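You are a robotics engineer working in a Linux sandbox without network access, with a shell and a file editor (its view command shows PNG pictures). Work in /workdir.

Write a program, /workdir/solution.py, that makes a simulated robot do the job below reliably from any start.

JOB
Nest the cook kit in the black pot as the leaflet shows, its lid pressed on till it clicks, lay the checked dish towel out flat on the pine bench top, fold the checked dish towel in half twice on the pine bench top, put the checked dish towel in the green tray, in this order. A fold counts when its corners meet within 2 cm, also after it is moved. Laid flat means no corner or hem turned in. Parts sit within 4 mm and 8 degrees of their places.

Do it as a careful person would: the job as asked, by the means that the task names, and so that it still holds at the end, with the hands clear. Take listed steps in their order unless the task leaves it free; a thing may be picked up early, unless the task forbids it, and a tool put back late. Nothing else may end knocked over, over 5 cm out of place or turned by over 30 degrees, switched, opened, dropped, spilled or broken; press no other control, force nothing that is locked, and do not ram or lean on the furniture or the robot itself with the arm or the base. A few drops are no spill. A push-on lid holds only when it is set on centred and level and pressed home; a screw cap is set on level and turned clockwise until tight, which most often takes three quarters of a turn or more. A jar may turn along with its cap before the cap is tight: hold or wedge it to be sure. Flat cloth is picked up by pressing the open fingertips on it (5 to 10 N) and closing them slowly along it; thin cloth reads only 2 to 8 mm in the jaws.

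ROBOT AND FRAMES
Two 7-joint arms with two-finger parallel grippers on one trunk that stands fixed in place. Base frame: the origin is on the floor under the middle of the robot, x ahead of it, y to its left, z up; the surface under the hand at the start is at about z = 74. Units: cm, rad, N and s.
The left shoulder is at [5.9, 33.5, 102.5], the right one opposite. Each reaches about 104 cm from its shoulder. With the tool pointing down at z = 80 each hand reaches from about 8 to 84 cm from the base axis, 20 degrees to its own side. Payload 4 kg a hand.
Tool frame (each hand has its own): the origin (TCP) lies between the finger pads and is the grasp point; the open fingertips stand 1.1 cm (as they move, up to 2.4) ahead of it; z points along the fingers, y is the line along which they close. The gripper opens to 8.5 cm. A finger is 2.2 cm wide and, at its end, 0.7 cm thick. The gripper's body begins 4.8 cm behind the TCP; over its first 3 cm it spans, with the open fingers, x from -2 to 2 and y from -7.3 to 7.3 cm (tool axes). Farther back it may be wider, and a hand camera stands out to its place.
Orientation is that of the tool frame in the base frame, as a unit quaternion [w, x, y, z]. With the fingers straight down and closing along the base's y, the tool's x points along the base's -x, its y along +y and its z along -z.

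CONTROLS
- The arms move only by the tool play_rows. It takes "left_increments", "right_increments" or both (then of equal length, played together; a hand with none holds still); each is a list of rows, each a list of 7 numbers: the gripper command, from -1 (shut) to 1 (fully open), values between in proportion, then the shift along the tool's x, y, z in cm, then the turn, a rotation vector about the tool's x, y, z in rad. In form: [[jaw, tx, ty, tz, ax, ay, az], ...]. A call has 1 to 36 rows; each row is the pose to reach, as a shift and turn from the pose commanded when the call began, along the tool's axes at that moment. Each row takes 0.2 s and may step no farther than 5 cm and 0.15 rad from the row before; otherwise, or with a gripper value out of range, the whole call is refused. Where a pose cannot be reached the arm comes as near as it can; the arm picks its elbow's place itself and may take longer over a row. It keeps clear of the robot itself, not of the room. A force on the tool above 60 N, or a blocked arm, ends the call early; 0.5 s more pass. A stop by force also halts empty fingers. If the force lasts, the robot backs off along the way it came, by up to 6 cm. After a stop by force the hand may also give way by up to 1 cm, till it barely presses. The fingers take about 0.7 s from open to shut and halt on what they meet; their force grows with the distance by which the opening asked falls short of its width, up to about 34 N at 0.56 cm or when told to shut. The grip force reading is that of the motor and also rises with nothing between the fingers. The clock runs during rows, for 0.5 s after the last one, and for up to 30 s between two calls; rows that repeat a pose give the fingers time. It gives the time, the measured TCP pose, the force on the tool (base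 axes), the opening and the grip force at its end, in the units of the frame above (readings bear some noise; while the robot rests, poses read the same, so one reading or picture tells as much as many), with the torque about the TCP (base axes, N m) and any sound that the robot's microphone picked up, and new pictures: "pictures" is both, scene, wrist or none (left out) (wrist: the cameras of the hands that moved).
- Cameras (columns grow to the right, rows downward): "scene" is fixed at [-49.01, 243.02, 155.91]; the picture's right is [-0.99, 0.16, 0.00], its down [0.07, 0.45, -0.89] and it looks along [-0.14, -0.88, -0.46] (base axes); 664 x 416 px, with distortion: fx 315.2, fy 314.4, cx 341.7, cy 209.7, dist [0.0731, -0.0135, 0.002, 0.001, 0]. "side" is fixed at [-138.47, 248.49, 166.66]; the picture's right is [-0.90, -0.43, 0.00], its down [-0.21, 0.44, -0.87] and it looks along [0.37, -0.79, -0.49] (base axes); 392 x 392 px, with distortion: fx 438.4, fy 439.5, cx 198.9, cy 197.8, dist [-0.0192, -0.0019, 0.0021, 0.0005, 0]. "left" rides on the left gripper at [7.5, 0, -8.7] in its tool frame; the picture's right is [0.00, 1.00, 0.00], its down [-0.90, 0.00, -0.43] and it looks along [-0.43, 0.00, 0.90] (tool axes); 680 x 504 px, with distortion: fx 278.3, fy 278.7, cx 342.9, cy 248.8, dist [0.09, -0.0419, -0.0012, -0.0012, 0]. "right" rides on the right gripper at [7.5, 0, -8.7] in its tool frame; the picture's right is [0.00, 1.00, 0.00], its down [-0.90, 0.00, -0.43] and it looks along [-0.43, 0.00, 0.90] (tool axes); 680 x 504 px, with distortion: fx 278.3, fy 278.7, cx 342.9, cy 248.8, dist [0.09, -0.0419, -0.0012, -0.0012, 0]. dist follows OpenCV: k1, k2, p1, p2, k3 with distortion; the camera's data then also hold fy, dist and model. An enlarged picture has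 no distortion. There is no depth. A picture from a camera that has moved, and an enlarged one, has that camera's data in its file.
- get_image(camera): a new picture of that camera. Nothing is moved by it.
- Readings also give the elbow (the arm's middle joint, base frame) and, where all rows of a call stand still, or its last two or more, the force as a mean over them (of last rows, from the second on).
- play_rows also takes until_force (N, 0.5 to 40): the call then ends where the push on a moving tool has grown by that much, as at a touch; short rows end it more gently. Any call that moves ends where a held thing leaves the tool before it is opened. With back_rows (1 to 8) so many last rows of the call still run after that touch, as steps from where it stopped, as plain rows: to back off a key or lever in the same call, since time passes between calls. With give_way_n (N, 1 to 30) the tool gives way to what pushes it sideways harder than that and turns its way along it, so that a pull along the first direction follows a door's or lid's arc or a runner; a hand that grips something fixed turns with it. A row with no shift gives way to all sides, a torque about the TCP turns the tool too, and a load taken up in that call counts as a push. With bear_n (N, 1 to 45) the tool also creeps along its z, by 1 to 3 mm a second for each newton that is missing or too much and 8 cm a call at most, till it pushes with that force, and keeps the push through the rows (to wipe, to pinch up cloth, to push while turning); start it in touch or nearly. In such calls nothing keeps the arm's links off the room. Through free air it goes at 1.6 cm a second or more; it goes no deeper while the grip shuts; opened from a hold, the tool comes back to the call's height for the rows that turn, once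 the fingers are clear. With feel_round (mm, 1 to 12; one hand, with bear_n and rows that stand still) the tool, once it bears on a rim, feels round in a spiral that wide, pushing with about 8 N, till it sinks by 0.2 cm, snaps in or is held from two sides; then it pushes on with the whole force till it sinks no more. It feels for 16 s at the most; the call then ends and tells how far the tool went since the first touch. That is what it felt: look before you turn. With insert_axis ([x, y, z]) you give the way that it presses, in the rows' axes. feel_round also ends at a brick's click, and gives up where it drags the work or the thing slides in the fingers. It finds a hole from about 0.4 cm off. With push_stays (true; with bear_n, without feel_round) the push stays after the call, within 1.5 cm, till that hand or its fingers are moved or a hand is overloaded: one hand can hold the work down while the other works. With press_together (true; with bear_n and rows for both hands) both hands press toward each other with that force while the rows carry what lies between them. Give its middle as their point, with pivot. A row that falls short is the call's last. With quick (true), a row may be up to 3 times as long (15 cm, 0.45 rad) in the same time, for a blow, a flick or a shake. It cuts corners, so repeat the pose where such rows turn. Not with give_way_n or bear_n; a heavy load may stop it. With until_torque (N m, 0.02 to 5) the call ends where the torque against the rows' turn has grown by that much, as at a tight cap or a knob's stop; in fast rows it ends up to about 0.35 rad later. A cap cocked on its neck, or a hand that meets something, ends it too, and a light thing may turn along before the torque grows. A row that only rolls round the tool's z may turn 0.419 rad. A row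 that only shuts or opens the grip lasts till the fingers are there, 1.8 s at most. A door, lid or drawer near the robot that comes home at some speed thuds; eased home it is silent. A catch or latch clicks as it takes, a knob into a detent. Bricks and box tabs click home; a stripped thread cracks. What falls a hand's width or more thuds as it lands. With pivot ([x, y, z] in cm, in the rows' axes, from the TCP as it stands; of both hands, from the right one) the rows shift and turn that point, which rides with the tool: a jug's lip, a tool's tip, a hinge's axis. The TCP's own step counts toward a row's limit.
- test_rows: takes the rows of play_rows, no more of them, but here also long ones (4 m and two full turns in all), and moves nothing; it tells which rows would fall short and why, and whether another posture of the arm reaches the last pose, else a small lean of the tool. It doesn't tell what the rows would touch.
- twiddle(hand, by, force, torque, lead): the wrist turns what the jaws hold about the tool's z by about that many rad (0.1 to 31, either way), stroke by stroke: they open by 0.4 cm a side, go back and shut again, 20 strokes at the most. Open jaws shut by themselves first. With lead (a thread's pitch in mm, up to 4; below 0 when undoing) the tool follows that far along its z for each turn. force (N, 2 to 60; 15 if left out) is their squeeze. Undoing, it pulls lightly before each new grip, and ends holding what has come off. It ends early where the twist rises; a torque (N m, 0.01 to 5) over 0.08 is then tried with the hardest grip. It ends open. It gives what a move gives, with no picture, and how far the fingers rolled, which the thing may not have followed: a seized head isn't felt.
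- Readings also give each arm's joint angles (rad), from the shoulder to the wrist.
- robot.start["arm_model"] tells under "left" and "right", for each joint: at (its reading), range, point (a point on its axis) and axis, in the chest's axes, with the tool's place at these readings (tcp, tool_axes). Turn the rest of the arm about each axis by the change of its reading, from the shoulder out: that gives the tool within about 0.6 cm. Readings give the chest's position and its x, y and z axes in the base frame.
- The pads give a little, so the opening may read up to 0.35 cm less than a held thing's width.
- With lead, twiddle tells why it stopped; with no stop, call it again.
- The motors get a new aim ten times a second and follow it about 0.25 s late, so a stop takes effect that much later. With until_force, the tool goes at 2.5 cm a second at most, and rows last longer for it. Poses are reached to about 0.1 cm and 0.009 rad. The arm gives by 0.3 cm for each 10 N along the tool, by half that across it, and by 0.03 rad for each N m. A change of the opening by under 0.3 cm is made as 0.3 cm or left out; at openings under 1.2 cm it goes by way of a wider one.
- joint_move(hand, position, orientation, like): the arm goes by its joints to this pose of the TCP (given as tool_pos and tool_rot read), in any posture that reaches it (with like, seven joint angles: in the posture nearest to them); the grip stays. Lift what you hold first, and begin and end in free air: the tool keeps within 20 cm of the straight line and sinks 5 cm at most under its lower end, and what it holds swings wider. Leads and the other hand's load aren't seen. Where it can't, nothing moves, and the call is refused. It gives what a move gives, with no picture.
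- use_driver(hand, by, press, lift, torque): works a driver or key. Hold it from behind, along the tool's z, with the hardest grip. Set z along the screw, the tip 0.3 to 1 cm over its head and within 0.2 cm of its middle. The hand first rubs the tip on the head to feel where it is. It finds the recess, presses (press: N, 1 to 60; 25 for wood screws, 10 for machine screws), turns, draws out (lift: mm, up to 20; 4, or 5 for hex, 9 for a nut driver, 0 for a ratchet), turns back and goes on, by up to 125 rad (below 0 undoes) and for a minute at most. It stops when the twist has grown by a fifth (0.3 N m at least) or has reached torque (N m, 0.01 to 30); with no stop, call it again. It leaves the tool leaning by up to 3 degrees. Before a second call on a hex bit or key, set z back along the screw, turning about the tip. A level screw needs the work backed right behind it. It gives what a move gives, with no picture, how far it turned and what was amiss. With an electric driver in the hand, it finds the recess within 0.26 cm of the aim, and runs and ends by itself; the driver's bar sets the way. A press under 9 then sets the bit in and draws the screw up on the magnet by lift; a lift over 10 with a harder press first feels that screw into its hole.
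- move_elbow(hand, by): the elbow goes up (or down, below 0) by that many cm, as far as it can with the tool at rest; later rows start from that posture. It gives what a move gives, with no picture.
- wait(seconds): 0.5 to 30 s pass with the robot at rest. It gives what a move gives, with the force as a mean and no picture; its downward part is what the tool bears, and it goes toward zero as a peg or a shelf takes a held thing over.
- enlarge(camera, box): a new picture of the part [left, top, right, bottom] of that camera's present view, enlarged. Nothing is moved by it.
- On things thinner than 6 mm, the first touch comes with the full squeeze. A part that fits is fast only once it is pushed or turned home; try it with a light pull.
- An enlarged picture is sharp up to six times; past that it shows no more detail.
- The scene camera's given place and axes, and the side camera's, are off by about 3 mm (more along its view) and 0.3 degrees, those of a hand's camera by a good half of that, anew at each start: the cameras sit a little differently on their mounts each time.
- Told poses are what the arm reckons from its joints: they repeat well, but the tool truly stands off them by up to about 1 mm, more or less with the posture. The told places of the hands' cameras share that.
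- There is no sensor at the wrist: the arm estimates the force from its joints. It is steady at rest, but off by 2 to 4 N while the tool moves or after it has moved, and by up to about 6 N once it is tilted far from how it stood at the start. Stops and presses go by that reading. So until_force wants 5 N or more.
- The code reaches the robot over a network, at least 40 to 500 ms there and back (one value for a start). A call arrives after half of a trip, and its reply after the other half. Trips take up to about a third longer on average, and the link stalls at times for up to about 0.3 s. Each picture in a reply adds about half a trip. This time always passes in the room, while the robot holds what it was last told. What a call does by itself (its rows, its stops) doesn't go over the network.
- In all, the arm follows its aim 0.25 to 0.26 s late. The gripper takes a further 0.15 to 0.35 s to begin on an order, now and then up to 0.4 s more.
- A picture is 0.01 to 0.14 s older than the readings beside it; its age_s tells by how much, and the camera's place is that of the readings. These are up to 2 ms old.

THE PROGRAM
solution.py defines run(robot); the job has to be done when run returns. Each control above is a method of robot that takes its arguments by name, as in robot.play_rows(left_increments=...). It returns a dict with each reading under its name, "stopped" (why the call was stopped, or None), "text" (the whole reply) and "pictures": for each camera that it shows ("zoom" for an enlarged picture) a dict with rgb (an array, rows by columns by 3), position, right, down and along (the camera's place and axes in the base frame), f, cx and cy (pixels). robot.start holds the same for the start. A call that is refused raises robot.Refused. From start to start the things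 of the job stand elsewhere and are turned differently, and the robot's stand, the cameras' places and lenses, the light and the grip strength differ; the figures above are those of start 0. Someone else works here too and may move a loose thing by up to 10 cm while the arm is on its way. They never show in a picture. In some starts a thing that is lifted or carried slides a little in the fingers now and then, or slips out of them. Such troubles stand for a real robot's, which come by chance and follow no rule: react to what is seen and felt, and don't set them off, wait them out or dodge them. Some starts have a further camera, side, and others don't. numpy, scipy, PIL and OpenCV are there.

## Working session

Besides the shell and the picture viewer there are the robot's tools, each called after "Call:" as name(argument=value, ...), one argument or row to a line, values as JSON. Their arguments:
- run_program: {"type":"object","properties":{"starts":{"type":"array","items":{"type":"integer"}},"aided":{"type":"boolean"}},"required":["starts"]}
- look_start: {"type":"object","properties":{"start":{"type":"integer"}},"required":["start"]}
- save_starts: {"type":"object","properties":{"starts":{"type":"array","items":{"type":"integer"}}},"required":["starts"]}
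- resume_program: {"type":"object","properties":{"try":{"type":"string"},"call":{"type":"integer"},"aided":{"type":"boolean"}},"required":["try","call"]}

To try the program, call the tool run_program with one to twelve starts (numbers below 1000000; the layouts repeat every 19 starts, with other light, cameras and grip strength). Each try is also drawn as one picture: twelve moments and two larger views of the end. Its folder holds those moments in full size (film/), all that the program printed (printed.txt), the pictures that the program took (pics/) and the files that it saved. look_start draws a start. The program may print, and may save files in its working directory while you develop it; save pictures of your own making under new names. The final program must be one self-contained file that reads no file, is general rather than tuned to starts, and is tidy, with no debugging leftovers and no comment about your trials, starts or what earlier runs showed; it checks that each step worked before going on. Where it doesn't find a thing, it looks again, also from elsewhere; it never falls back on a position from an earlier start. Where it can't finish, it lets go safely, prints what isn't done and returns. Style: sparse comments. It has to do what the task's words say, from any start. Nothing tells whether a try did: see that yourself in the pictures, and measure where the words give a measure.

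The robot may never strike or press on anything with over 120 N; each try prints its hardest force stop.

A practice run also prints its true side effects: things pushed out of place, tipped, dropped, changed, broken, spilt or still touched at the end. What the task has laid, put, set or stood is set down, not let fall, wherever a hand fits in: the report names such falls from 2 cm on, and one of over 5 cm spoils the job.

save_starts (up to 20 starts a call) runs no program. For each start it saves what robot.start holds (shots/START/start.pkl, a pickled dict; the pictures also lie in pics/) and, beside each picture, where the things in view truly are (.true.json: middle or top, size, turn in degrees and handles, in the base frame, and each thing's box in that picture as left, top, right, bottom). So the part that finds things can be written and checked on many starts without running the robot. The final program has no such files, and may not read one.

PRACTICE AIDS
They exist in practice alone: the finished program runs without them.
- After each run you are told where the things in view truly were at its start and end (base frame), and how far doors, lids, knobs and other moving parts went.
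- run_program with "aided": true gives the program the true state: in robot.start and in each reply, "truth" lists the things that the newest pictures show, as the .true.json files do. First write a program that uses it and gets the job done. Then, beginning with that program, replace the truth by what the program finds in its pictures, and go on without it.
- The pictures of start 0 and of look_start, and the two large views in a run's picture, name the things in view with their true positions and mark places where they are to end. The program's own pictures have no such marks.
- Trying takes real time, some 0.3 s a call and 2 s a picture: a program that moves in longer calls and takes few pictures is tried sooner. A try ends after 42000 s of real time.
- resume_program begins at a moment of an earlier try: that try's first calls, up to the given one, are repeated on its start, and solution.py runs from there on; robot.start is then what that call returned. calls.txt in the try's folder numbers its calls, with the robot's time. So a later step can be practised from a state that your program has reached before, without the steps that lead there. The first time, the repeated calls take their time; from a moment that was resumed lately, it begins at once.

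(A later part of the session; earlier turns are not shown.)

Call:
run_program(
  starts=[160,161,162,163,164,165,166,167,168,169,170,171],
  aided=true,
)

```text
start 160: the program ran to its end; ended at 1168 s after 482 calls; force stops 0; side effects: none; picture: runs/119_start160/film.png
truly, at the start (base frame, cm): windscreen ring middle [52.5, 38.5, 77.7], turned -90.0 degrees; brass dish middle [29.6, 42.7, 75.9], turned -130.0 degrees; purple can stove middle [41.0, 42.3, 77.2], turned 84.0 degrees; orange flame cover middle [41.3, 22.5, 76.7], turned -90.0 degrees; white fuel measure middle [43.9, 29.9, 75.7], turned 157.0 degrees; billy lid middle [31.3, 25.0, 76.3], turned -90.0 degrees; checked dish towel middle [47.9, -3.9, 76.2], its own corners [[52.5, -16.9, 74.1], [45.5, -7.9, 74.1], [49.6, 10.6, 74.1], [56.9, -3.3, 74.3]], 19% lying open; pine bench top top [61.5, -5.5, 74.0], turned 90.0 degrees; camp tray top [41.8, -34.6, 74.4], turned -89.0 degrees; cook kit board middle [42.5, 31.0, 75.0], turned -90.0 degrees; black billy pot middle [52.3, 23.8, 78.8], turned -90.0 degrees; green tray middle [41.8, -34.6, 75.5], turned -89.0 degrees
truly, at the end (base frame, cm): windscreen ring middle [52.5, 24.1, 78.0], turned -90.0 degrees; brass dish middle [52.3, 24.1, 76.2], turned -130.0 degrees; purple can stove middle [52.3, 24.1, 77.7], turned 83.0 degrees; orange flame cover middle [52.4, 24.1, 79.7], turned -90.0 degrees; billy lid middle [52.3, 24.1, 83.4], turned -90.0 degrees; checked dish towel middle [41.3, -32.9, 74.8], its own corners [[31.3, -23.2, 74.7], [32.1, -23.6, 75.1], [32.2, -23.5, 75.5], [31.8, -23.3, 74.5]], 26% lying open; pine bench top top [61.5, -5.5, 74.0], turned 90.0 degrees; camp tray top [42.0, -34.5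, 74.4], turned -89.0 degrees; cook kit board middle [42.5, 31.0, 75.0], turned -90.0 degrees; black billy pot middle [52.3, 24.1, 78.8], turned -90.0 degrees
truly, parts that move: brown kit box right side turns from 90 (shut) to 0 (open) degrees: 0 at the start, 0 to 0 on the way, 0 at the end

start 161: the program ran to its end; ended at 1335 s after 618 calls; force stops 0; side effects: none; picture: runs/119_start161/film.png
truly, at the start (base frame, cm): windscreen ring middle [52.5, 28.5, 77.7], turned -90.0 degrees; brass dish middle [29.1, 32.1, 75.9], turned 140.0 degrees; purple can stove middle [41.5, 29.5, 77.2], turned -90.0 degrees; orange flame cover middle [41.3, 12.5, 76.7], turned -90.0 degrees; white fuel measure middle [37.2, 20.4, 75.7], turned 167.0 degrees; billy lid middle [28.4, 15.3, 76.3], turned -2.0 degrees; checked dish towel middle [47.8, -8.7, 76.6], its own corners [[48.2, -21.5, 74.1], [44.4, -10.6, 74.1], [55.0, 0.8, 74.1], [49.8, -12.1, 80.6]], 15% lying open; pine bench top top [61.5, -15.5, 74.0], turned 90.0 degrees; camp tray top [43.2, -50.5, 74.4], turned -96.0 degrees; cook kit board middle [42.5, 21.0, 75.0], turned -90.0 degrees; black billy pot middle [52.3, 13.8, 78.8], turned -90.0 degrees
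truly, at the end (base frame, cm): windscreen ring middle [52.4, 13.6, 78.0], turned -89.0 degrees; brass dish middle [52.3, 13.8, 76.2], turned 139.0 degrees; purple can stove middle [52.2, 13.7, 77.7], turned -89.0 degrees; orange flame cover middle [52.3, 13.6, 79.7], turned -90.0 degrees; billy lid middle [52.3, 13.7, 83.4], turned -2.0 degrees; checked dish towel middle [48.3, -20.1, 74.5], its own corners [[63.2, -43.0, 74.1], [38.0, -33.1, 75.0], [28.1, -0.5, 74.3], [62.7, 0.0, 74.1]], 76% lying open; pine bench top top [61.5, -15.5, 74.0], turned 90.0 degrees; camp tray top [43.4, -50.2, 74.4], turned -96.0 degrees; black billy pot middle [52.3, 13.7, 78.8], turned -90.0 degrees; cook kit leaflet middle [86.5, -11.9, 87.3], turned -98.0 degrees; cook kit board middle [42.5, 21.0, 75.0], turned -90.0 degrees
truly, parts that move: brown kit box right side turns from 90 (shut) to 0 (open) degrees: 0 at the start, 0 to 0 on the way, 0 at the end
Not done: time.

start 162: the program ran to its end; ended at 1420 s after 652 calls; force stops 4, the hardest at 72 N; side effects: none; picture: runs/119_start162/film.png
truly, at the start (base frame, cm): windscreen ring middle [62.5, 23.5, 77.7], turned -90.0 degrees; brass dish middle [42.5, 22.7, 75.9], turned 88.0 degrees; purple can stove middle [51.5, 24.5, 77.2], turned -90.0 degrees; orange flame cover middle [51.8, 9.2, 76.7], turned 11.0 degrees; white fuel measure middle [50.5, 16.2, 75.7], turned -90.0 degrees; billy lid middle [41.3, 10.0, 76.3], turned -90.0 degrees; checked dish towel middle [61.7, -18.7, 76.1], its own corners [[62.0, -32.3, 74.1], [56.5, -22.7, 74.1], [66.5, -8.5, 74.1], [73.3, -15.3, 74.2]], 22% lying open; pine bench top top [71.5, -20.5, 74.0], turned 90.0 degrees; camp tray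 top [52.7, -47.8, 74.4], turned -100.0 degrees; cook kit board middle [52.5, 16.0, 75.0], turned -90.0 degrees; black billy pot middle [62.3, 8.8, 78.8], turned -90.0 degrees; green tray middle [52.7, -47.8, 75.5], turned -100.0 degrees
truly, at the end (base frame, cm): windscreen ring middle [62.5, 8.6, 78.0], turned -90.0 degrees; brass dish middle [62.5, 8.6, 76.2], turned 88.0 degrees; purple can stove middle [62.5, 8.6, 77.7], turned -91.0 degrees; orange flame cover middle [62.4, 8.5, 79.7], turned 11.0 degrees; billy lid middle [62.5, 8.6, 83.4], turned -90.0 degrees; checked dish towel middle [48.0, 5.2, 77.6], its own corners [[41.2, 10.1, 75.0], [45.0, 10.2, 75.3], [46.3, 12.6, 75.9], [41.6, 7.1, 76.4]], 12% lying open; pine bench top top [71.5, -20.5, 74.0], turned 90.0 degrees; camp tray top [52.9, -47.1, 74.4], turned -100.0 degrees; black billy pot middle [62.5, 8.6, 78.8], turned -90.0 degrees; cook kit board middle [52.5, 16.0, 75.0], turned -90.0 degrees
truly, parts that move: brown kit box right side turns from 90 (shut) to 0 (open) degrees: 0 at the start, 0 to 0 on the way, 0 at the end; brown kit box back wall turns from 90 (shut) to 0 (open) degrees: -0 at the start, -0 to -0 on the way, -0 at the end
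Not done: time.

start 163: the program ran to its end; ended at 982 s after 466 calls; force stops 0; side effects: none; picture: runs/119_start163/film.png
truly, at the start (base frame, cm): windscreen ring middle [52.5, 32.8, 77.7], turned 109.0 degrees; brass dish middle [29.2, 30.9, 75.9], turned 162.0 degrees; purple can stove middle [41.5, 29.5, 77.2], turned -90.0 degrees; orange flame cover middle [41.3, 12.5, 76.7], turned -90.0 degrees; white fuel measure middle [51.2, 22.9, 75.7], turned -73.0 degrees; billy lid middle [31.4, 13.4, 76.3], turned -90.0 degrees; checked dish towel middle [52.0, -10.5, 76.6], its own corners [[53.3, -22.8, 74.1], [48.1, -13.0, 74.1], [60.4, 0.7, 74.1], [57.6, -11.8, 75.6]], 15% lying open; pine bench top top [61.5, -15.5, 74.0], turned 90.0 degrees; camp tray top [40.3, -44.9, 74.4], turned -87.0 degrees; black billy pot middle [52.3, 13.8, 78.8], turned -90.0 degrees; cook kit board middle [42.5, 21.0, 75.0], turned -90.0 degrees
truly, at the end (base frame, cm): windscreen ring middle [52.3, 13.7, 78.0], turned 110.0 degrees; brass dish middle [52.3, 13.7, 76.2], turned 161.0 degrees; purple can stove middle [52.3, 13.6, 77.7], turned -73.0 degrees; orange flame cover middle [52.3, 13.6, 79.7], turned -90.0 degrees; billy lid middle [52.3, 13.7, 83.4], turned -91.0 degrees; checked dish towel middle [39.1, -43.5, 74.9], its own corners [[29.4, -34.2, 74.5], [30.4, -34.3, 76.2], [29.5, -33.9, 75.3], [29.8, -33.7, 74.9]], 26% lying open; pine bench top top [61.5, -15.5, 74.0], turned 90.0 degrees; camp tray top [40.4, -44.9, 74.4], turned -87.0 degrees; cook kit board middle [42.5, 21.0, 75.0], turned -90.0 degrees; black billy pot middle [52.3, 13.7, 78.8], turned -90.0 degrees
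truly, parts that move: brown kit box right side turns from 90 (shut) to 0 (open) degrees: 0 at the start, 0 to 0 on the way, 0 at the end; brown kit box right back ear turns from 90 (shut) to 0 (open) degrees: 0 at the start, 0 to 0 on the way, 0 at the end

start 164: the program ran to its end; ended at 1367 s after 632 calls; force stops 0; side effects: none; picture: runs/119_start164/film.png
truly, at the start (base frame, cm): windscreen ring middle [55.5, 37.1, 77.7], turned -174.0 degrees; brass dish middle [33.7, 35.8, 75.9], turned 102.0 degrees; purple can stove middle [44.7, 34.0, 77.2], turned -94.0 degrees; orange flame cover middle [46.3, 17.5, 76.7], turned -90.0 degrees; white fuel measure middle [45.5, 26.2, 75.7], turned -90.0 degrees; billy lid middle [34.4, 18.0, 76.3], turned 55.0 degrees; checked dish towel middle [53.3, -5.2, 76.7], its own corners [[54.0, -18.8, 74.1], [49.6, -7.8, 74.1], [60.1, 7.0, 74.1], [54.9, -12.3, 80.7]], 16% lying open; pine bench top top [66.5, -10.5, 74.0], turned 90.0 degrees; camp tray top [45.3, -42.5, 74.4], turned -94.0 degrees; cook kit board middle [47.5, 26.0, 75.0], turned -90.0 degrees; black billy pot middle [57.3, 18.8, 78.8], turned -90.0 degrees
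truly, at the end (base frame, cm): windscreen ring middle [57.4, 18.8, 78.0], turned -174.0 degrees; brass dish middle [57.2, 18.8, 76.2], turned 103.0 degrees; purple can stove middle [57.5, 18.8, 77.7], turned -94.0 degrees; orange flame cover middle [57.5, 18.8, 79.7], turned -90.0 degrees; billy lid middle [57.4, 18.8, 83.4], turned 55.0 degrees; checked dish towel middle [44.5, -40.0, 75.3], its own corners [[35.0, -31.4, 74.5], [36.4, -31.3, 75.8], [34.9, -31.4, 75.2], [35.3, -31.2, 74.6]], 22% lying open; pine bench top top [66.5, -10.5, 74.0], turned 90.0 degrees; camp tray top [45.4, -42.4, 74.4], turned -93.0 degrees; cook kit board middle [47.5, 26.0, 75.0], turned -90.0 degrees; black billy pot middle [57.4, 18.8, 78.8], turned -88.0 degrees
truly, parts that move: brown kit box right side turns from 90 (shut) to 0 (open) degrees: 0 at the start, 0 to 0 on the way, 0 at the end; brown kit box right back ear turns from 90 (shut) to 0 (open) degrees: 0 at the start, 0 to 0 on the way, 0 at the end; brown kit box right front ear turns from 90 (shut) to 0 (open) degrees: -0 at the start, -0 to -0 on the way, -0 at the end

start 165: the program ran to its end; ended at 1069 s after 515 calls; force stops 0; side effects: none; picture: runs/119_start165/film.png
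truly, at the start (base frame, cm): windscreen ring middle [52.5, 28.5, 77.7], turned -90.0 degrees; brass dish middle [26.6, 30.5, 75.9], turned -47.0 degrees; purple can stove middle [39.3, 26.8, 77.2], turned -107.0 degrees; orange flame cover middle [41.3, 12.5, 76.7], turned -90.0 degrees; white fuel measure middle [44.2, 20.4, 75.7], turned -86.0 degrees; billy lid middle [30.8, 12.9, 76.3], turned 93.0 degrees; checked dish towel middle [51.6, -13.9, 76.4], its own corners [[53.5, -25.6, 74.1], [47.8, -17.7, 74.1], [56.8, -3.5, 74.1], [55.4, -19.2, 78.4]], 18% lying open; pine bench top top [61.5, -15.5, 74.0], turned 90.0 degrees; camp tray top [40.3, -46.8, 74.4], turned -95.0 degrees; cook kit board middle [42.5, 21.0, 75.0], turned -90.0 degrees; black billy pot middle [52.3, 13.8, 78.8], turned -90.0 degrees; cook kit leaflet middle [85.0, -15.2, 87.3], turned -103.0 degrees; green tray middle [40.3, -46.8, 75.5], turned -95.0 degrees
truly, at the end (base frame, cm): windscreen ring middle [52.3, 13.6, 78.0], turned -89.0 degrees; brass dish middle [52.2, 13.6, 76.2], turned -46.0 degrees; purple can stove middle [52.2, 13.6, 77.7], turned -176.0 degrees; orange flame cover middle [52.3, 13.5, 79.7], turned -90.0 degrees; billy lid middle [52.2, 13.6, 83.4], turned 94.0 degrees; checked dish towel middle [39.9, -44.8, 75.0], its own corners [[30.1, -35.6, 74.7], [32.5, -35.0, 75.6], [31.6, -35.0, 75.5], [31.5, -36.9, 74.7]], 26% lying open; pine bench top top [61.5, -15.5, 74.0], turned 90.0 degrees; camp tray top [40.6, -46.7, 74.4], turned -95.0 degrees; cook kit board middle [42.5, 21.0, 75.0], turned -90.0 degrees; black billy pot middle [52.2, 13.6, 78.8], turned -90.0 degrees
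truly, parts that move: brown kit box right side turns from 90 (shut) to 0 (open) degrees: 0 at the start, 0 to 0 on the way, 0 at the end

start 166: the program ran to its end; ended at 1274 s after 636 calls; force stops 2, the hardest at 86 N; side effects: none; picture: runs/119_start166/film.png
truly, at the start (base frame, cm): windscreen ring middle [51.5, 25.9, 77.7], turned 94.0 degrees; brass dish middle [31.5, 29.0, 75.9], turned -90.0 degrees; purple can stove middle [41.5, 29.5, 77.2], turned -90.0 degrees; orange flame cover middle [41.3, 12.5, 76.7], turned -90.0 degrees; white fuel measure middle [39.1, 21.4, 75.7], turned 110.0 degrees; billy lid middle [28.4, 13.9, 76.3], turned 154.0 degrees; checked dish towel middle [53.3, -15.9, 76.5], its own corners [[55.1, -28.4, 74.1], [49.2, -21.3, 74.1], [59.3, -5.7, 74.1], [60.3, -20.3, 76.5]], 15% lying open; pine bench top top [61.5, -15.5, 74.0], turned 90.0 degrees; camp tray top [42.7, -43.9, 74.4], turned -104.0 degrees; cook kit board middle [42.5, 21.0, 75.0], turned -90.0 degrees; black billy pot middle [52.3, 13.8, 78.8], turned -90.0 degrees; cook kit leaflet middle [85.5, -15.3, 87.3], turned -90.0 degrees; green tray middle [42.7, -43.9, 75.5], turned -104.0 degrees
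truly, at the end (base frame, cm): windscreen ring middle [52.8, 13.0, 78.0], turned 96.0 degrees; brass dish middle [52.9, 12.9, 76.2], turned -90.0 degrees; purple can stove middle [52.9, 12.9, 77.7], turned -89.0 degrees; orange flame cover middle [52.9, 12.9, 79.7], turned -90.0 degrees; billy lid middle [52.8, 13.0, 83.4], turned 154.0 degrees; checked dish towel middle [36.8, 19.8, 77.2], its own corners [[32.6, 26.3, 75.0], [39.3, 17.8, 75.0], [38.9, 15.7, 75.0], [30.5, 21.3, 75.0]], 17% lying open; pine bench top top [61.5, -15.5, 74.0], turned 90.0 degrees; camp tray top [42.7, -43.8, 74.4], turned -104.0 degrees; cook kit board middle [42.5, 21.0, 75.0], turned -90.0 degrees; black billy pot middle [52.8, 13.0, 78.8], turned -86.0 degrees
truly, parts that move: brown kit box right side turns from 90 (shut) to 0 (open) degrees: 0 at the start, 0 to 0 on the way, 0 at the end
Not done: time.

start 167: the program ran to its end; ended at 1301 s after 545 calls; force stops 0; side effects: none; picture: runs/119_start167/film.png
truly, at the start (base frame, cm): windscreen ring middle [53.2, 27.7, 77.7], turned -176.0 degrees; brass dish middle [26.8, 24.1, 75.9], turned 73.0 degrees; purple can stove middle [40.4, 24.3, 77.2], turned -15.0 degrees; orange flame cover middle [41.3, 7.5, 76.7], turned -90.0 degrees; white fuel measure middle [44.4, 15.7, 75.7], turned 4.0 degrees; billy lid middle [31.3, 10.0, 76.3], turned -90.0 degrees; checked dish towel middle [48.1, -12.0, 76.3], its own corners [[48.1, -25.3, 74.4], [43.9, -14.8, 74.1], [57.1, -3.4, 74.1], [52.9, -18.9, 74.2]], 19% lying open; pine bench top top [61.5, -20.5, 74.0], turned 90.0 degrees; camp tray top [42.0, -48.1, 74.4], turned -80.0 degrees; cook kit board middle [42.5, 16.0, 75.0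], turned -90.0 degrees; black billy pot middle [52.3, 8.8, 78.8], turned -90.0 degrees
truly, at the end (base frame, cm): windscreen ring middle [52.3, 9.1, 78.0], turned -177.0 degrees; brass dish middle [52.2, 9.2, 76.2], turned 73.0 degrees; purple can stove middle [52.4, 9.1, 77.7], turned -55.0 degrees; orange flame cover middle [52.5, 9.1, 79.7], turned -90.0 degrees; billy lid middle [52.3, 9.1, 83.4], turned -90.0 degrees; checked dish towel middle [44.7, -21.1, 74.4], its own corners [[24.0, -33.7, 74.5], [22.2, -6.5, 74.8], [65.7, -2.6, 74.1], [63.6, -37.7, 75.0]], 83% lying open; pine bench top top [61.5, -20.5, 74.0], turned 90.0 degrees; camp tray top [41.8, -48.4, 74.4], turned -80.0 degrees; black billy pot middle [52.3, 9.1, 78.8], turned -89.0 degrees; cook kit board middle [42.5, 16.0, 75.0], turned -90.0 degrees; cook kit leaflet middle [90.2, -28.8, 87.3], turned -93.0 degrees; three-armed rotor middle [61.7, -3.0, 42.8], turned -90.0 degrees
truly, parts that move: brown kit box right side turns from 90 (shut) to 0 (open) degrees: 0 at the start, 0 to 0 on the way, 0 at the end
Not done: time.

start 168: the program ran to its end; ended at 1282 s after 588 calls; force stops 0; side effects: none; picture: runs/119_start168/film.png
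truly, at the start (base frame, cm): windscreen ring middle [52.5, 28.5, 77.7], turned -90.0 degrees; brass dish middle [31.8, 30.3, 75.9], turned 138.0 degrees; purple can stove middle [43.7, 30.5, 77.2], turned -89.0 degrees; orange flame cover middle [41.3, 12.5, 76.7], turned -90.0 degrees; white fuel measure middle [40.5, 21.2, 75.7], turned -90.0 degrees; billy lid middle [31.3, 15.0, 76.3], turned -90.0 degrees; checked dish towel middle [53.6, -12.5, 76.1], its own corners [[55.5, -24.9, 74.1], [49.7, -18.3, 74.1], [57.6, -1.9, 74.1], [61.3, -15.0, 75.7]], 19% lying open; pine bench top top [61.5, -15.5, 74.0], turned 90.0 degrees; camp tray top [43.0, -43.5, 74.4], turned -80.0 degrees; cook kit board middle [42.5, 21.0, 75.0], turned -90.0 degrees; black billy pot middle [52.3, 13.8, 78.8], turned -90.0 degrees
truly, at the end (base frame, cm): windscreen ring middle [52.5, 13.9, 78.0], turned -90.0 degrees; brass dish middle [52.4, 13.8, 76.2], turned 137.0 degrees; purple can stove middle [52.4, 14.0, 77.7], turned -91.0 degrees; orange flame cover middle [52.5, 13.9, 79.7], turned -90.0 degrees; billy lid middle [52.4, 13.9, 83.4], turned -90.0 degrees; checked dish towel middle [41.8, -41.7, 75.1], its own corners [[31.3, -34.0, 74.5], [31.4, -33.7, 75.7], [31.2, -33.9, 75.6], [31.3, -33.6, 75.0]], 25% lying open; pine bench top top [61.5, -15.5, 74.0], turned 90.0 degrees; camp tray top [43.2, -43.4, 74.4], turned -80.0 degrees; cook kit board middle [42.5, 21.0, 75.0], turned -90.0 degrees; black billy pot middle [52.4, 13.9, 78.8], turned -90.0 degrees
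truly, parts that move: brown kit box right side turns from 90 (shut) to 0 (open) degrees: 0 at the start, 0 to 0 on the way, 0 at the end

start 169: the program ran to its end; ended at 1315 s after 664 calls; force stops 0; side effects: none; picture: runs/119_start169/film.png
truly, at the start (base frame, cm): windscreen ring middle [56.1, 30.0, 77.7], turned 177.0 degrees; brass dish middle [35.9, 31.3, 75.9], turned 14.0 degrees; purple can stove middle [46.5, 34.5, 77.2], turned -90.0 degrees; orange flame cover middle [46.3, 17.5, 76.7], turned -90.0 degrees; white fuel measure middle [43.6, 28.2, 75.7], turned -100.0 degrees; billy lid middle [36.3, 20.0, 76.3], turned -90.0 degrees; checked dish towel middle [52.1, -9.6, 76.3], its own corners [[54.0, -23.0, 74.1], [47.8, -13.0, 74.1], [58.4, 2.4, 74.1], [56.8, -14.5, 77.8]], 18% lying open; pine bench top top [66.5, -10.5, 74.0], turned 90.0 degrees; camp tray top [44.6, -40.5, 74.4], turned -91.0 degrees; cook kit board middle [47.5, 26.0, 75.0], turned -90.0 degrees; black billy pot middle [57.3, 18.8, 78.8], turned -90.0 degrees
truly, at the end (base frame, cm): windscreen ring middle [57.6, 18.9, 78.0], turned 176.0 degrees; brass dish middle [57.5, 19.0, 76.2], turned 13.0 degrees; purple can stove middle [57.6, 18.9, 77.7], turned -126.0 degrees; orange flame cover middle [57.6, 18.8, 79.7], turned -90.0 degrees; billy lid middle [57.5, 18.9, 83.4], turned -90.0 degrees; checked dish towel middle [52.1, -17.1, 74.8], its own corners [[43.6, -26.0, 74.1], [65.5, -31.0, 74.1], [67.2, 2.3, 74.6], [32.8, -1.5, 74.8]], 63% lying open; pine bench top top [66.5, -10.5, 74.0], turned 90.0 degrees; camp tray top [44.4, -40.6, 74.4], turned -91.0 degrees; black billy pot middle [57.5, 18.9, 78.8], turned -91.0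 degrees; cook kit leaflet middle [90.4, -8.5, 87.3], turned -99.0 degrees; cook kit board middle [47.5, 26.0, 75.0], turned -90.0 degrees; wind gauge base middle [63.0, -10.5, 45.6], turned -90.0 degrees
truly, parts that move: brown kit box right side turns from 90 (shut) to 0 (open) degrees: 0 at the start, 0 to 0 on the way, 0 at the end; brown kit box right front ear turns from 90 (shut) to 0 (open) degrees: -0 at the start, -0 to -0 on the way, -0 at the end
Not done: time.

start 170: the program ran to its end; ended at 1098 s after 488 calls; force stops 0; side effects: none; picture: runs/119_start170/film.png
truly, at the start (base frame, cm): windscreen ring middle [53.1, 37.2, 77.7], turned -139.0 degrees; brass dish middle [30.1, 36.0, 75.9], turned 127.0 degrees; purple can stove middle [41.5, 34.5, 77.2], turned -90.0 degrees; orange flame cover middle [41.3, 17.5, 76.7], turned -90.0 degrees; white fuel measure middle [49.1, 27.2, 75.7], turned -150.0 degrees; billy lid middle [27.4, 17.7, 76.3], turned -96.0 degrees; checked dish towel middle [52.7, -5.8, 76.5], its own corners [[53.0, -19.5, 74.1], [48.3, -8.9, 74.1], [60.0, 5.4, 74.1], [53.4, -9.5, 79.6]], 17% lying open; pine bench top top [61.5, -10.5, 74.0], turned 90.0 degrees; camp tray top [42.2, -45.6, 74.4], turned -85.0 degrees; cook kit board middle [42.5, 26.0, 75.0], turned -90.0 degrees; black billy pot middle [52.3, 18.8, 78.8], turned -90.0 degrees
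truly, at the end (base frame, cm): windscreen ring middle [52.3, 18.7, 78.0], turned -139.0 degrees; brass dish middle [52.3, 18.6, 76.2], turned 127.0 degrees; purple can stove middle [52.3, 18.8, 77.7], turned -89.0 degrees; billy lid middle [52.2, 18.7, 83.4], turned -96.0 degrees; checked dish towel middle [41.6, -44.0, 75.2], its own corners [[31.8, -36.1, 75.3], [31.2, -37.2, 74.5], [31.4, -36.5, 74.6], [31.1, -36.3, 74.9]], 23% lying open; pine bench top top [61.5, -10.5, 74.0], turned 90.0 degrees; camp tray top [42.2, -45.9, 74.4], turned -85.0 degrees; cook kit board middle [42.5, 26.0, 75.0], turned -90.0 degrees; black billy pot middle [52.2, 18.7, 78.8], turned -91.0 degrees
truly, parts that move: brown kit box back wall turns from 90 (shut) to 0 (open) degrees: -0 at the start, -0 to -0 on the way, -0 at the end; brown kit box right back ear turns from 90 (shut) to 0 (open) degrees: 0 at the start, 0 to 0 on the way, 0 at the end; brown kit box right side turns from 90 (shut) to 0 (open) degrees: 0 at the start, 0 to 0 on the way, 0 at the end

start 171: the program ran to its end; ended at 1304 s after 613 calls; force stops 0; side effects: none; picture: runs/119_start171/film.png
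truly, at the start (base frame, cm): windscreen ring middle [52.5, 23.5, 77.7], turned -90.0 degrees; brass dish middle [31.0, 20.2, 75.9], turned 76.0 degrees; purple can stove middle [41.5, 24.5, 77.2], turned -90.0 degrees; orange flame cover middle [41.3, 7.5, 76.7], turned -90.0 degrees; white fuel measure middle [42.2, 14.9, 75.7], turned 149.0 degrees; billy lid middle [29.2, 8.0, 76.3], turned -14.0 degrees; checked dish towel middle [44.8, -21.9, 76.7], its own corners [[47.0, -34.4, 74.1], [41.2, -24.8, 74.1], [51.6, -10.4, 74.1], [45.3, -27.0, 80.6]], 15% lying open; pine bench top top [61.5, -20.5, 74.0], turned 90.0 degrees; camp tray top [40.0, -56.0, 74.4], turned -93.0 degrees; black billy pot middle [52.3, 8.8, 78.8], turned -90.0 degrees; cook kit board middle [42.5, 16.0, 75.0], turned -90.0 degrees
truly, at the end (base frame, cm): windscreen ring middle [52.5, 8.9, 78.0], turned -90.0 degrees; brass dish middle [52.5, 9.0, 76.2], turned 75.0 degrees; purple can stove middle [52.6, 9.0, 77.7], turned -94.0 degrees; billy lid middle [52.5, 8.9, 83.4], turned -13.0 degrees; checked dish towel middle [39.5, -53.1, 75.4], its own corners [[30.9, -45.1, 74.6], [30.4, -45.1, 75.0], [30.6, -44.8, 75.3], [30.6, -45.4, 74.5]], 22% lying open; pine bench top top [61.5, -20.5, 74.0], turned 90.0 degrees; camp tray top [40.0, -56.1, 74.4], turned -93.0 degrees; cook kit board middle [42.5, 16.0, 75.0], turned -90.0 degrees; black billy pot middle [52.5, 8.9, 78.8], turned -90.0 degrees
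truly, parts that move: brown kit box right side turns from 90 (shut) to 0 (open) degrees: 0 at the start, 0 to 0 on the way, 0 at the end
```

```bash
cd /workdir; python3 dev/story.py 119; python3 dev/f3.py 119 released,checked,slid,gripped
```

```text
160 kit@247 (.19) s36 s39 s40 L1+ (.51) s46 L1+ (.57) L0+ (.93) f12/0.43 P (.97) f1/0.31 P (.97) f0/0.15 Q0.8 (.97) f0/0.15 Q0.7 (.97) f0/0.15 Q0.9 (.97) f0/0.15 FLAT@935 fan[0.35,0.1] chk1.0 fan[0.9,0.3] chk1.1 OK@1141
161 kit@200 (.15) s49 L0+ (.97) f0/0.14 Q1.5 (.99) f0/0.11 FLAT@478 fan[0.7,0.15] chk1.3 fan[1.35,0.1] chk1.8 OK@676 U:again (.20) s27 s38 s39 L1+ (.34) s37 s50 L1+ (.40) s50 L1+
162 kit@204 (.22) s49 L0+ (.85) f23/0.43 L1+ (.97) f0/0.13 FLAT@515 U:not_quartered (.24) s38 s50 L0+ (.97) f1/0.31 P (.97) f0/0.25 P (.97) f0/0.25 L1+ (.96) f0/0.14 Q2.1 (.98) f0/0.12 FLAT@998 fan[0.4,0.35] chk1.3 fan[1.6,0.3] chk2.4 U:not_in_the_tra (.21) U:missed
163 kit@203 (.15) s50 L0+ (.97) f4/0.37 P (.97) f1/0.31 P (.94) f1/0.31 L1+ (.93) f13/0.43 P (.87) f9/0.49 P U:out_of_reach (.87) f9/0.49 L0+ (.95) f7/0.37 P (.90) f4/0.37 P (.93) f0/0.13 Q3.6 (.97) f0/0.13 Q1.0 (.99) f0/0.14 FLAT@775 fan[0.7,0.45] chk1.2 fan[0.8,0.6] chk1.9 OK@962
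164 kit@199 (.16) s50 L1+ (.87) f30/0.49 L0+ (.97) f0/0.12 Q2.5 (.99) f0/0.12 FLAT@529 fan[0.6,0.55] chk1.0 fan[0.9,0.6] chk1.2 OK@733 U:again (.18) s44 s49 L1+ (.79) L0+ (.96) f7/0.37 P (.92) f0/0.12 Q3.6 (.98) f0/0.12 FLAT@1149 fan[0.65,0.35] chk1.8 fan[1.2,0.2] chk1.8 OK@1346
165 kit@210 (.18) s50 L1+ (.88) f33/0.43 L0+ (.98) f0/0.12 Q1.5 (.00) f0/0.14 FLAT@504 fan[0.3,0.25] chk1.9 U:not_quartered (.26) s43 s50 L1+ (.95) f0/0.11 Q2.6 (.00) f0/0.12 FLAT@850 fan[0.75,0.25] chk2.4 fan[1.2,0.25] chk2.7 OK@1050
166 kit@217 (.15) s49 L0+ (.80) L1+ (.99) f0/0.14 Q1.0 (.99) f0/0.11 FLAT@514 fan[1.0,0.2] chk2.6 U:not_quartered (.25) U:missed (.17) U:not_in_view (.17) U:not_in_view (.17) U:not_in_view (.17) U:not_in_view (.17) U:not_in_view (.17) U:not_in_view (.17) U:not_in_view (.17) U:not_in_view (.17) U:not_in_view (.17) U:not_in_view (.17) U:not_in_view (.17) U:not_in_view (.17) U:not_in_view (.17) U:not_in_view (.17) U:not_in_view (.17) U:not_in_view (.17) U:not_in_view (.17) U:not_in_view (.17) U:not_in_view (.17) U:not_in_view (.17) U:not_in_view (.17) U:not_in_view (.17) U:not_in_view (.17) U:not_in_view (.17) U:not_in_view (.17) U:not_in_view (.17) U:not_in_view (.17) U:not_in_view (.17) U:not_in_view (.17) U:not_in_view (.17) U:not_in_view (.17) U:not_in_view (.17) U:not_in_view
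167 kit@239 (.19) s49 L1+ (.98) f0/0.16 FLAT@474 fan[0.1,0.15] chk0.9 fan[0.6,0.2] chk1.5 OK@707 U:again (.15) s33 s50 U:missed (.26) s50 L1+ (.90) L0+
168 kit@206 (.19) s50 L1+ (.98) f1/0.31 P (.99) f0/0.13 Q0.6 (.99) f0/0.13 FLAT@476 fan[0.3,0.5] chk1.1 fan[0.7,0.45] chk1.2 OK@685 U:again (.19) s43 s43 s50 L1+ (.98) f0/0.11 Q0.7 (.98) f0/0.11 FLAT@1052 fan[0.4,0.05] chk1.4 fan[0.4,0.2] chk1.3 OK@1261
169 kit@216 (.18) s48 L0+ (.74) L1+ (.96) f0/0.15 Q1.6 (.98) f0/0.13 FLAT@520 fan[1.45,0.25] chk2.3 U:not_quartered (.26) s27 s43 s50 L1+ (.98) f0/0.12 FLAT@863 fan[0.9,0.3] chk1.8 fan[1.65,0.55] chk1.5 U:not_in_the_tra (.21) s28 s46 L1+
170 kit@217 (.17) s49 L1+ (.87) f15/0.49 U:None (.25) s42 s50 L0+ (.94) f10/0.37 P (.98) f0/0.25 P U:out_of_reach (.98) f0/0.22 L1+ (.98) f0/0.11 FLAT@866 fan[0.3,0.2] chk0.9 fan[0.5,0.2] chk1.5 OK@1076
171 kit@196 (.15) s46 L1+ (.94) f11/0.49 P (.95) f3/0.16 P (.96) f0/0.14 Q2.9 (.99) f0/0.11 FLAT@486 fan[0.3,0.1] chk1.3 U:not_quartered (.26) s24 s33 s34 s35 s34 L1+ (.29) s50 L0+ (.99) f0/0.17 P (.98) f0/0.14 Q1.2 (.99) f0/0.17 FLAT@1089 fan[0.25,0.3] chk1.0 fan[0.1,0.2] chk1.0 OK@1284
160 call 419 L [-0.1,1.5,-0.4] R [0.3,0.3,-1.2] grip 0.48 0.25 38.80 
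     rel (-0.1 -0.1 0.3) ( 0.0  0.5 0.6) ( 0.1 -0.0 1.2) ( 0.3  0.6 0.1) max 1.3 top 1.7 
     che (-0.2 -0.1 0.3) (-0.1  0.5 0.7) (-0.1  0.1 0.9) ( 0.2  0.6 0.1) max 1.0 top 1.6 [0.35, 0.1]
     sli (-0.1 -0.3 -0.5) (-0.1  0.2 0.1) (-0.2 -0.1 0.4) ( 0.2  0.4 -0.7) max 1.3 top 1.6 
     gri (-0.1 -0.5 2.8) (-0.1  0.2 2.8) (-0.3  0.0 3.1) ( 0.4  0.2 2.2) max 1.2 top 3.1 0.70 0.40 38.50
     che (-0.2 -0.5 0.8) ( 0.1  0.2 1.1) ( 0.0  0.3 1.5) (-0.1  0.0 0.5) max 1.1 top 2.6 [0.9, 0.3]
161 call 285 L [0.1,-0.5,-0.4] R [0.4,-0.8,-0.1] grip 0.60 0.25 38.30 
     rel ( 0.3 -0.1 0.3) (-0.2  0.7 1.6) (-0.4 -0.1 0.7) ( 0.1  0.6 0.3) max 1.6 top 2.2 
     che ( 0.3 -0.1 0.2) (-0.4  0.6 1.0) (-0.4 -0.1 0.3) ( 0.1  0.6 0.2) max 1.3 top 2.2 [0.7, 0.15]
     sli ( 0.5  0.0 -1.8) (-0.4  0.1 0.3) (-0.2 -0.5 -0.8) ( 0.2  0.2 -0.6) max 2.3 top 2.2 
     gri ( 0.6 -0.2 1.8) (-0.5  0.5 3.1) (-0.2 -0.5 2.8) ( 0.1  0.4 2.3) max 1.8 top 3.1 1.01 0.40 37.90
     che ( 0.6 -0.4 0.6) (-0.5  0.8 1.3) (-0.1 -0.5 0.8) ( 0.2  0.1 0.6) max 1.8 top 3.9 [1.35, 0.1]
162 call 286 L [-0.1,0.2,-0.7] R [1.3,-0.4,-0.1] grip 0.91 0.25 30.90 
     rel ( 0.7 -0.1 0.0) ( 0.6 -0.7 0.9) ( 0.4 -0.6 1.0) ( 1.6 -0.7 0.0) max 1.6 top 3.0 
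162 call 483 L [0.4,-0.2,-0.8] R [0.5,-0.6,-0.8] grip 1.12 0.25 31.20 
     rel (-0.1  0.1 1.1) ( 0.1  0.1 0.9) ( 0.4 -0.4 0.1) ( 0.0  1.0 2.3) max 2.6 top 2.3 
     che (-0.3  0.5 0.5) ( 0.0 -0.0 0.5) ( 0.4 -0.5 0.0) (-0.1  0.3 1.0) max 1.3 top 2.1 [0.4, 0.35]
     sli (-0.4  0.4 0.0) ( 0.0 -0.1 -0.3) ( 0.5 -0.1 -1.5) (-0.2 -0.0 0.5) max 2.2 top 2.1 
     gri (-0.4  0.3 3.0) ( 0.1 -0.0 2.5) ( 0.7 -0.4 1.9) (-0.5  0.2 3.3) max 1.9 top 3.3 1.04 0.47 19.80
     che (-0.1  0.8 0.8) (-0.1 -0.5 1.1) ( 0.5 -1.0 0.5) (-0.4  0.9 1.7) max 2.4 top 5.2 [1.6, 0.3]
163 call 393 L [0.7,-0.3,-0.7] R [0.6,-0.7,-0.7] grip 0.92 0.27 10.90 
     rel ( 0.5 -0.2 0.2) ( 0.6  0.7 1.3) ( 0.1  0.0 1.2) ( 0.1  0.3 0.7) max 1.4 top 2.1 
     che ( 0.5 -0.3 0.1) ( 0.6  0.3 1.1) ( 0.1 -0.4 0.7) ( 0.0  0.3 0.5) max 1.2 top 2.1 [0.7, 0.45]
     sli ( 0.2 -0.0 -1.1) ( 0.2  0.3 0.5) (-0.2 -0.4 -0.4) (-0.3  0.2 -0.5) max 1.6 top 2.1 
     gri ( 0.3  0.1 2.4) (-0.0  0.2 3.1) (-0.0 -0.6 3.1) (-0.2  0.4 3.0) max 1.0 top 3.1 0.84 0.46 21.60
     che ( 0.2 -0.4 0.5) ( 0.4  0.5 2.2) (-0.1 -0.3 1.2) (-0.3  0.0 0.9) max 1.9 top 2.5 [0.8, 0.6]
164 call 298 L [0.4,0.6,-0.1] R [0.1,0.2,-0.3] grip 0.89 0.24 27.80 
     rel ( 0.0  0.1 0.3) (-0.1  0.1 1.1) ( 0.4 -0.1 1.6) ( 0.2  0.3 0.1) max 1.5 top 2.1 
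     che (-0.1  0.1 0.3) (-0.1  0.1 0.7) ( 0.3  0.2 1.0) ( 0.2  0.3 0.0) max 1.0 top 2.0 [0.6, 0.55]
     sli (-0.1 -0.1 -0.7) (-0.2 -0.4 0.0) ( 0.2 -0.1 0.6) ( 0.1  0.5 -1.3) max 2.0 top 2.0 
     gri (-0.1 -0.2 2.6) (-0.2 -0.2 2.9) (-0.1  0.1 2.8) ( 0.2  0.1 2.2) max 0.9 top 2.9 0.63 0.45 27.50
     che (-0.1 -0.2 0.6) (-0.2 -0.1 1.0) ( 0.2  0.5 1.5) ( 0.2 -0.2 0.5) max 1.2 top 2.0 [0.9, 0.6]
164 call 562 L [1.0,-0.4,-1.5] R [0.5,-0.4,-1.0] grip 0.91 0.24 27.60 
     rel ( 0.5 -0.1 0.1) ( 0.3  0.9 1.7) ( 0.0  0.2 1.3) ( 0.0  0.4 0.6) max 1.9 top 2.1 
     che ( 0.5  0.0 0.1) ( 0.4  0.8 1.7) ( 0.0  0.1 1.0) ( 0.0  0.4 0.4) max 1.8 top 2.1 [0.65, 0.35]
     sli ( 0.3  0.5 -2.4) (-0.1  0.0 0.3) (-0.1 -0.5 -1.0) (-0.2  0.0 -1.1) max 2.8 top 2.1 
     gri ( 0.3 -0.1 2.1) (-0.2  0.4 2.9) (-0.1 -0.5 2.8) (-0.2  0.1 2.7) max 1.1 top 2.9 0.90 0.45 27.80
     che ( 0.1 -0.4 0.5) (-0.1  1.0 1.8) ( 0.0 -0.5 1.2) (-0.1 -0.1 0.6) max 1.8 top 4.4 [1.2, 0.2]
165 call 293 L [-0.1,-0.4,-0.1] R [0.4,0.1,-0.1] grip 0.85 0.24 41.60 
     rel (-0.1 -0.1 0.2) (-0.6 -0.9 0.4) (-0.6 -0.7 0.7) ( 0.2 -0.1 0.1) max 1.2 top 1.9 
     che (-0.1 -0.1 0.3) (-0.5 -1.9 0.1) (-0.5 -1.4 0.4) ( 0.2 -0.1 0.1) max 1.9 top 1.9 [0.3, 0.25]
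165 call 444 L [-0.1,0.0,-0.2] R [-1.5,-1.6,0.0] grip 0.95 0.24 42.00 
     rel (-0.2 -1.0 0.3) (-0.4  0.3 1.2) (-0.4  0.3 1.4) ( 1.7  0.2 0.3) max 2.4 top 2.1 
     che (-0.1 -1.0 0.2) (-0.5  0.6 1.0) (-0.4 -0.2 0.9) ( 1.7  0.2 0.2) max 2.4 top 2.1 [0.75, 0.25]
     sli (-0.2 -0.7 -1.3) (-0.7  0.4 0.3) (-0.5 -0.3 -0.1) ( 1.4  0.7 -0.7) max 2.3 top 2.0 
     gri ( 0.0 -0.9 2.3) (-0.7  0.7 2.7) (-0.6 -0.4 3.0) ( 1.2  0.6 0.8) max 3.0 top 3.0 0.98 0.41 41.90
     che ( 0.0 -1.4 0.7) (-0.6  1.0 1.7) (-0.6  0.1 1.6) ( 1.2  0.1 0.7) max 2.7 top 4.2 [1.2, 0.25]
166 call 328 L [0.3,-0.4,-0.1] R [0.6,-0.4,-0.7] grip 0.89 0.25 33.90 
     rel ( 0.3 -1.3 0.2) ( 0.2 -0.3 0.7) ( 0.7 -0.7 0.1) ( 0.1 -0.7 1.1) max 1.2 top 2.2 
     che ( 0.7 -2.8 0.0) ( 0.1 -0.3 0.2) ( 0.7 -0.7 0.0) ( 0.1 -1.3 0.4) max 2.6 top 2.0 [1.0, 0.2]
167 call 253 L [0.2,-0.1,-0.3] R [0.5,-0.5,-0.2] grip 1.09 0.24 38.50 
     rel ( 0.4 -0.9 1.9) ( 0.2  0.3 0.1) ( 0.7 -0.2 0.1) (-0.1 -0.1 1.9) max 2.2 top 2.2 
     che (-0.1  0.2 0.4) ( 0.2  0.4 0.0) ( 0.7 -0.2 0.0) (-0.1 -0.3 0.4) max 0.9 top 2.2 [0.1, 0.15]
     sli (-0.2  0.0 0.3) (-0.1  0.4 -0.4) ( 0.4 -0.1 -0.6) (-0.2 -0.4 0.3) max 1.1 top 2.3 
     gri (-0.3  0.1 2.9) (-0.0  0.4 2.5) ( 0.6 -0.1 2.0) (-0.3 -0.4 3.2) max 1.5 top 3.2 1.03 0.41 37.90
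     che (-0.2  0.6 1.1) (-0.1 -0.0 0.5) ( 0.6 -0.5 0.5) (-0.4  0.1 1.1) max 1.5 top 4.5 [0.6, 0.2]
168 call 269 L [-0.1,0.7,-0.3] R [0.7,-0.1,-0.3] grip 0.93 0.25 30.70 
     rel (-0.0 -0.3 0.2) (-0.1  0.0 1.0) (-0.0 -0.4 1.1) ( 0.5 -0.4 0.1) max 1.2 top 1.6 
     che (-0.0 -0.4 0.2) (-0.1  0.0 0.9) (-0.0 -0.5 1.0) ( 0.5 -0.4 0.1) max 1.1 top 1.6 [0.3, 0.5]
     sli (-0.1 -0.0 -0.6) (-0.3  0.1 0.4) (-0.2 -0.2 0.5) ( 0.5  0.2 -1.0) max 1.6 top 1.6 
     gri (-0.0 -0.1 2.6) (-0.3  0.2 2.9) (-0.3 -0.0 3.1) ( 0.6 -0.0 2.0) max 1.4 top 3.1 0.93 0.40 30.70
     che (-0.1 -0.3 0.7) ( 0.0  0.2 1.4) ( 0.0  0.3 1.6) ( 0.1 -0.2 0.5) max 1.2 top 2.0 [0.7, 0.45]
168 call 516 L [0.0,0.2,-0.5] R [0.4,-0.1,-0.5] grip 0.89 0.25 30.50 
     rel ( 0.7  0.0 0.1) (-0.1  0.0 1.2) (-0.0  0.1 1.0) ( 0.1  0.1 0.6) max 1.4 top 1.8 
     che ( 0.7 -0.1 0.1) (-0.3  0.0 1.1) (-0.1  0.0 0.8) ( 0.1  0.1 0.5) max 1.4 top 1.8 [0.4, 0.05]
     sli ( 0.6  0.2 -0.9) (-0.4 -0.1 0.5) (-0.1 -0.1 0.3) (-0.0  0.1 -0.2) max 1.7 top 1.9 
     gri ( 0.6 -0.1 1.7) (-0.4  0.1 3.0) (-0.2 -0.1 2.7) (-0.0  0.1 2.5) max 1.6 top 3.1 0.84 0.40 30.80
     che ( 0.2 -0.1 0.5) (-0.1  0.1 1.7) ( 0.1 -0.2 1.6) (-0.2  0.0 1.0) max 1.3 top 2.9 [0.4, 0.2]
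169 call 324 L [0.1,-0.3,-0.1] R [-0.4,0.4,-0.1] grip 0.90 0.28 13.60 
     rel ( 0.1 -0.8 0.9) ( 0.1  0.8 0.9) ( 0.4  0.3 0.8) ( 0.3  0.5 2.1) max 1.8 top 2.1 
     che ( 0.2 -1.5 0.1) ( 0.0  0.8 0.5) ( 0.3  0.1 0.4) ( 0.2  0.3 1.0) max 2.3 top 2.2 [1.45, 0.25]
169 call 477 L [0.0,0.3,-0.2] R [0.4,-0.7,-0.8] grip 1.14 0.28 15.10 
     rel ( 0.7 -0.4 1.4) ( 0.2  1.3 0.9) ( 0.4  0.6 0.4) ( 0.6  0.4 1.3) max 1.8 top 2.1 
     che ( 0.6 -0.5 1.1) (-0.0  1.1 0.7) ( 0.4  0.5 0.4) ( 0.5  0.3 1.0) max 1.8 top 2.1 [0.9, 0.3]
     sli ( 0.4 -0.8 -0.1) (-0.4  0.5 -0.1) (-0.0  0.0 -0.6) ( 0.0  0.2 0.1) max 1.5 top 2.1 
     gri ( 0.2 -0.9 2.8) (-0.3  0.7 3.0) ( 0.1  0.2 2.5) (-0.1  0.1 3.0) max 1.7 top 3.2 0.73 0.40 40.80
     che ( 0.5 -0.7 1.4) (-0.4  0.2 0.9) (-0.1 -0.1 0.8) (-0.0  0.7 1.1) max 1.5 top 4.4 [1.65, 0.55]
170 call 417 L [0.3,0.2,-0.7] R [-0.7,0.0,0.0] grip 0.86 0.24 38.80 
     rel (-0.4  0.2 1.0) ( 0.3  0.3 0.0) (-0.3  0.6 0.0) (-0.5 -0.2 0.9) max 1.2 top 2.2 
     che (-0.4  0.1 0.7) ( 0.3  0.3 0.1) (-0.3  0.5 0.1) (-0.5 -0.1 0.4) max 0.9 top 2.2 [0.3, 0.2]
     sli (-0.2 -0.1 0.4) ( 0.6  0.2 -0.5) (-0.1  0.4 -0.4) (-0.2 -0.4 0.0) max 1.3 top 2.2 
     gri (-0.2 -0.1 3.0) ( 0.6  0.3 1.8) (-0.0  0.2 2.5) (-0.2 -0.4 2.9) max 1.5 top 3.0 0.63 0.41 38.80
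     che (-0.4  0.4 1.4) ( 0.7 -0.2 0.5) ( 0.0  0.1 0.6) (-0.3 -0.3 0.9) max 1.5 top 3.8 [0.5, 0.2]
171 call 286 L [0.0,0.2,-0.2] R [0.7,-0.1,0.0] grip 1.07 0.26 20.00 
     rel (-0.6  0.2 0.3) (-0.7 -0.3 1.4) (-0.1 -1.0 1.9) ( 0.0 -0.2 0.4) max 2.1 top 2.5 
     che (-0.6  0.1 0.2) (-1.1  0.5 0.4) (-1.0 -0.8 0.1) ( 0.0 -0.2 0.1) max 1.3 top 1.9 [0.3, 0.1]
171 call 542 L [0.3,0.4,-0.3] R [0.2,0.0,-0.1] grip 1.10 0.26 20.20 
     rel ( 0.4  0.5 0.2) ( 0.5  0.1 1.1) ( 0.6  0.1 1.3) ( 0.5  0.5 0.1) max 1.3 top 3.3 
     che ( 0.4  0.5 0.3) ( 0.5  0.1 0.8) ( 0.5 -0.1 0.9) ( 0.5  0.5 0.1) max 1.0 top 3.3 [0.25, 0.3]
     sli (-0.1  0.0 -0.3) (-0.0 -0.4 0.4) (-0.0 -0.5 0.6) ( 0.2  0.9 -1.4) max 2.4 top 3.0 
     gri (-0.0  0.2 2.5) (-0.0 -0.2 2.8) (-0.1 -0.2 3.1) ( 0.1  0.2 2.3) max 1.0 top 3.1 0.96 0.49 20.30
     che (-0.0  0.3 0.6) (-0.0 -0.2 1.0) (-0.3 -0.1 1.3) ( 0.3  0.0 0.5) max 1.0 top 3.9 [0.1, 0.2]
```

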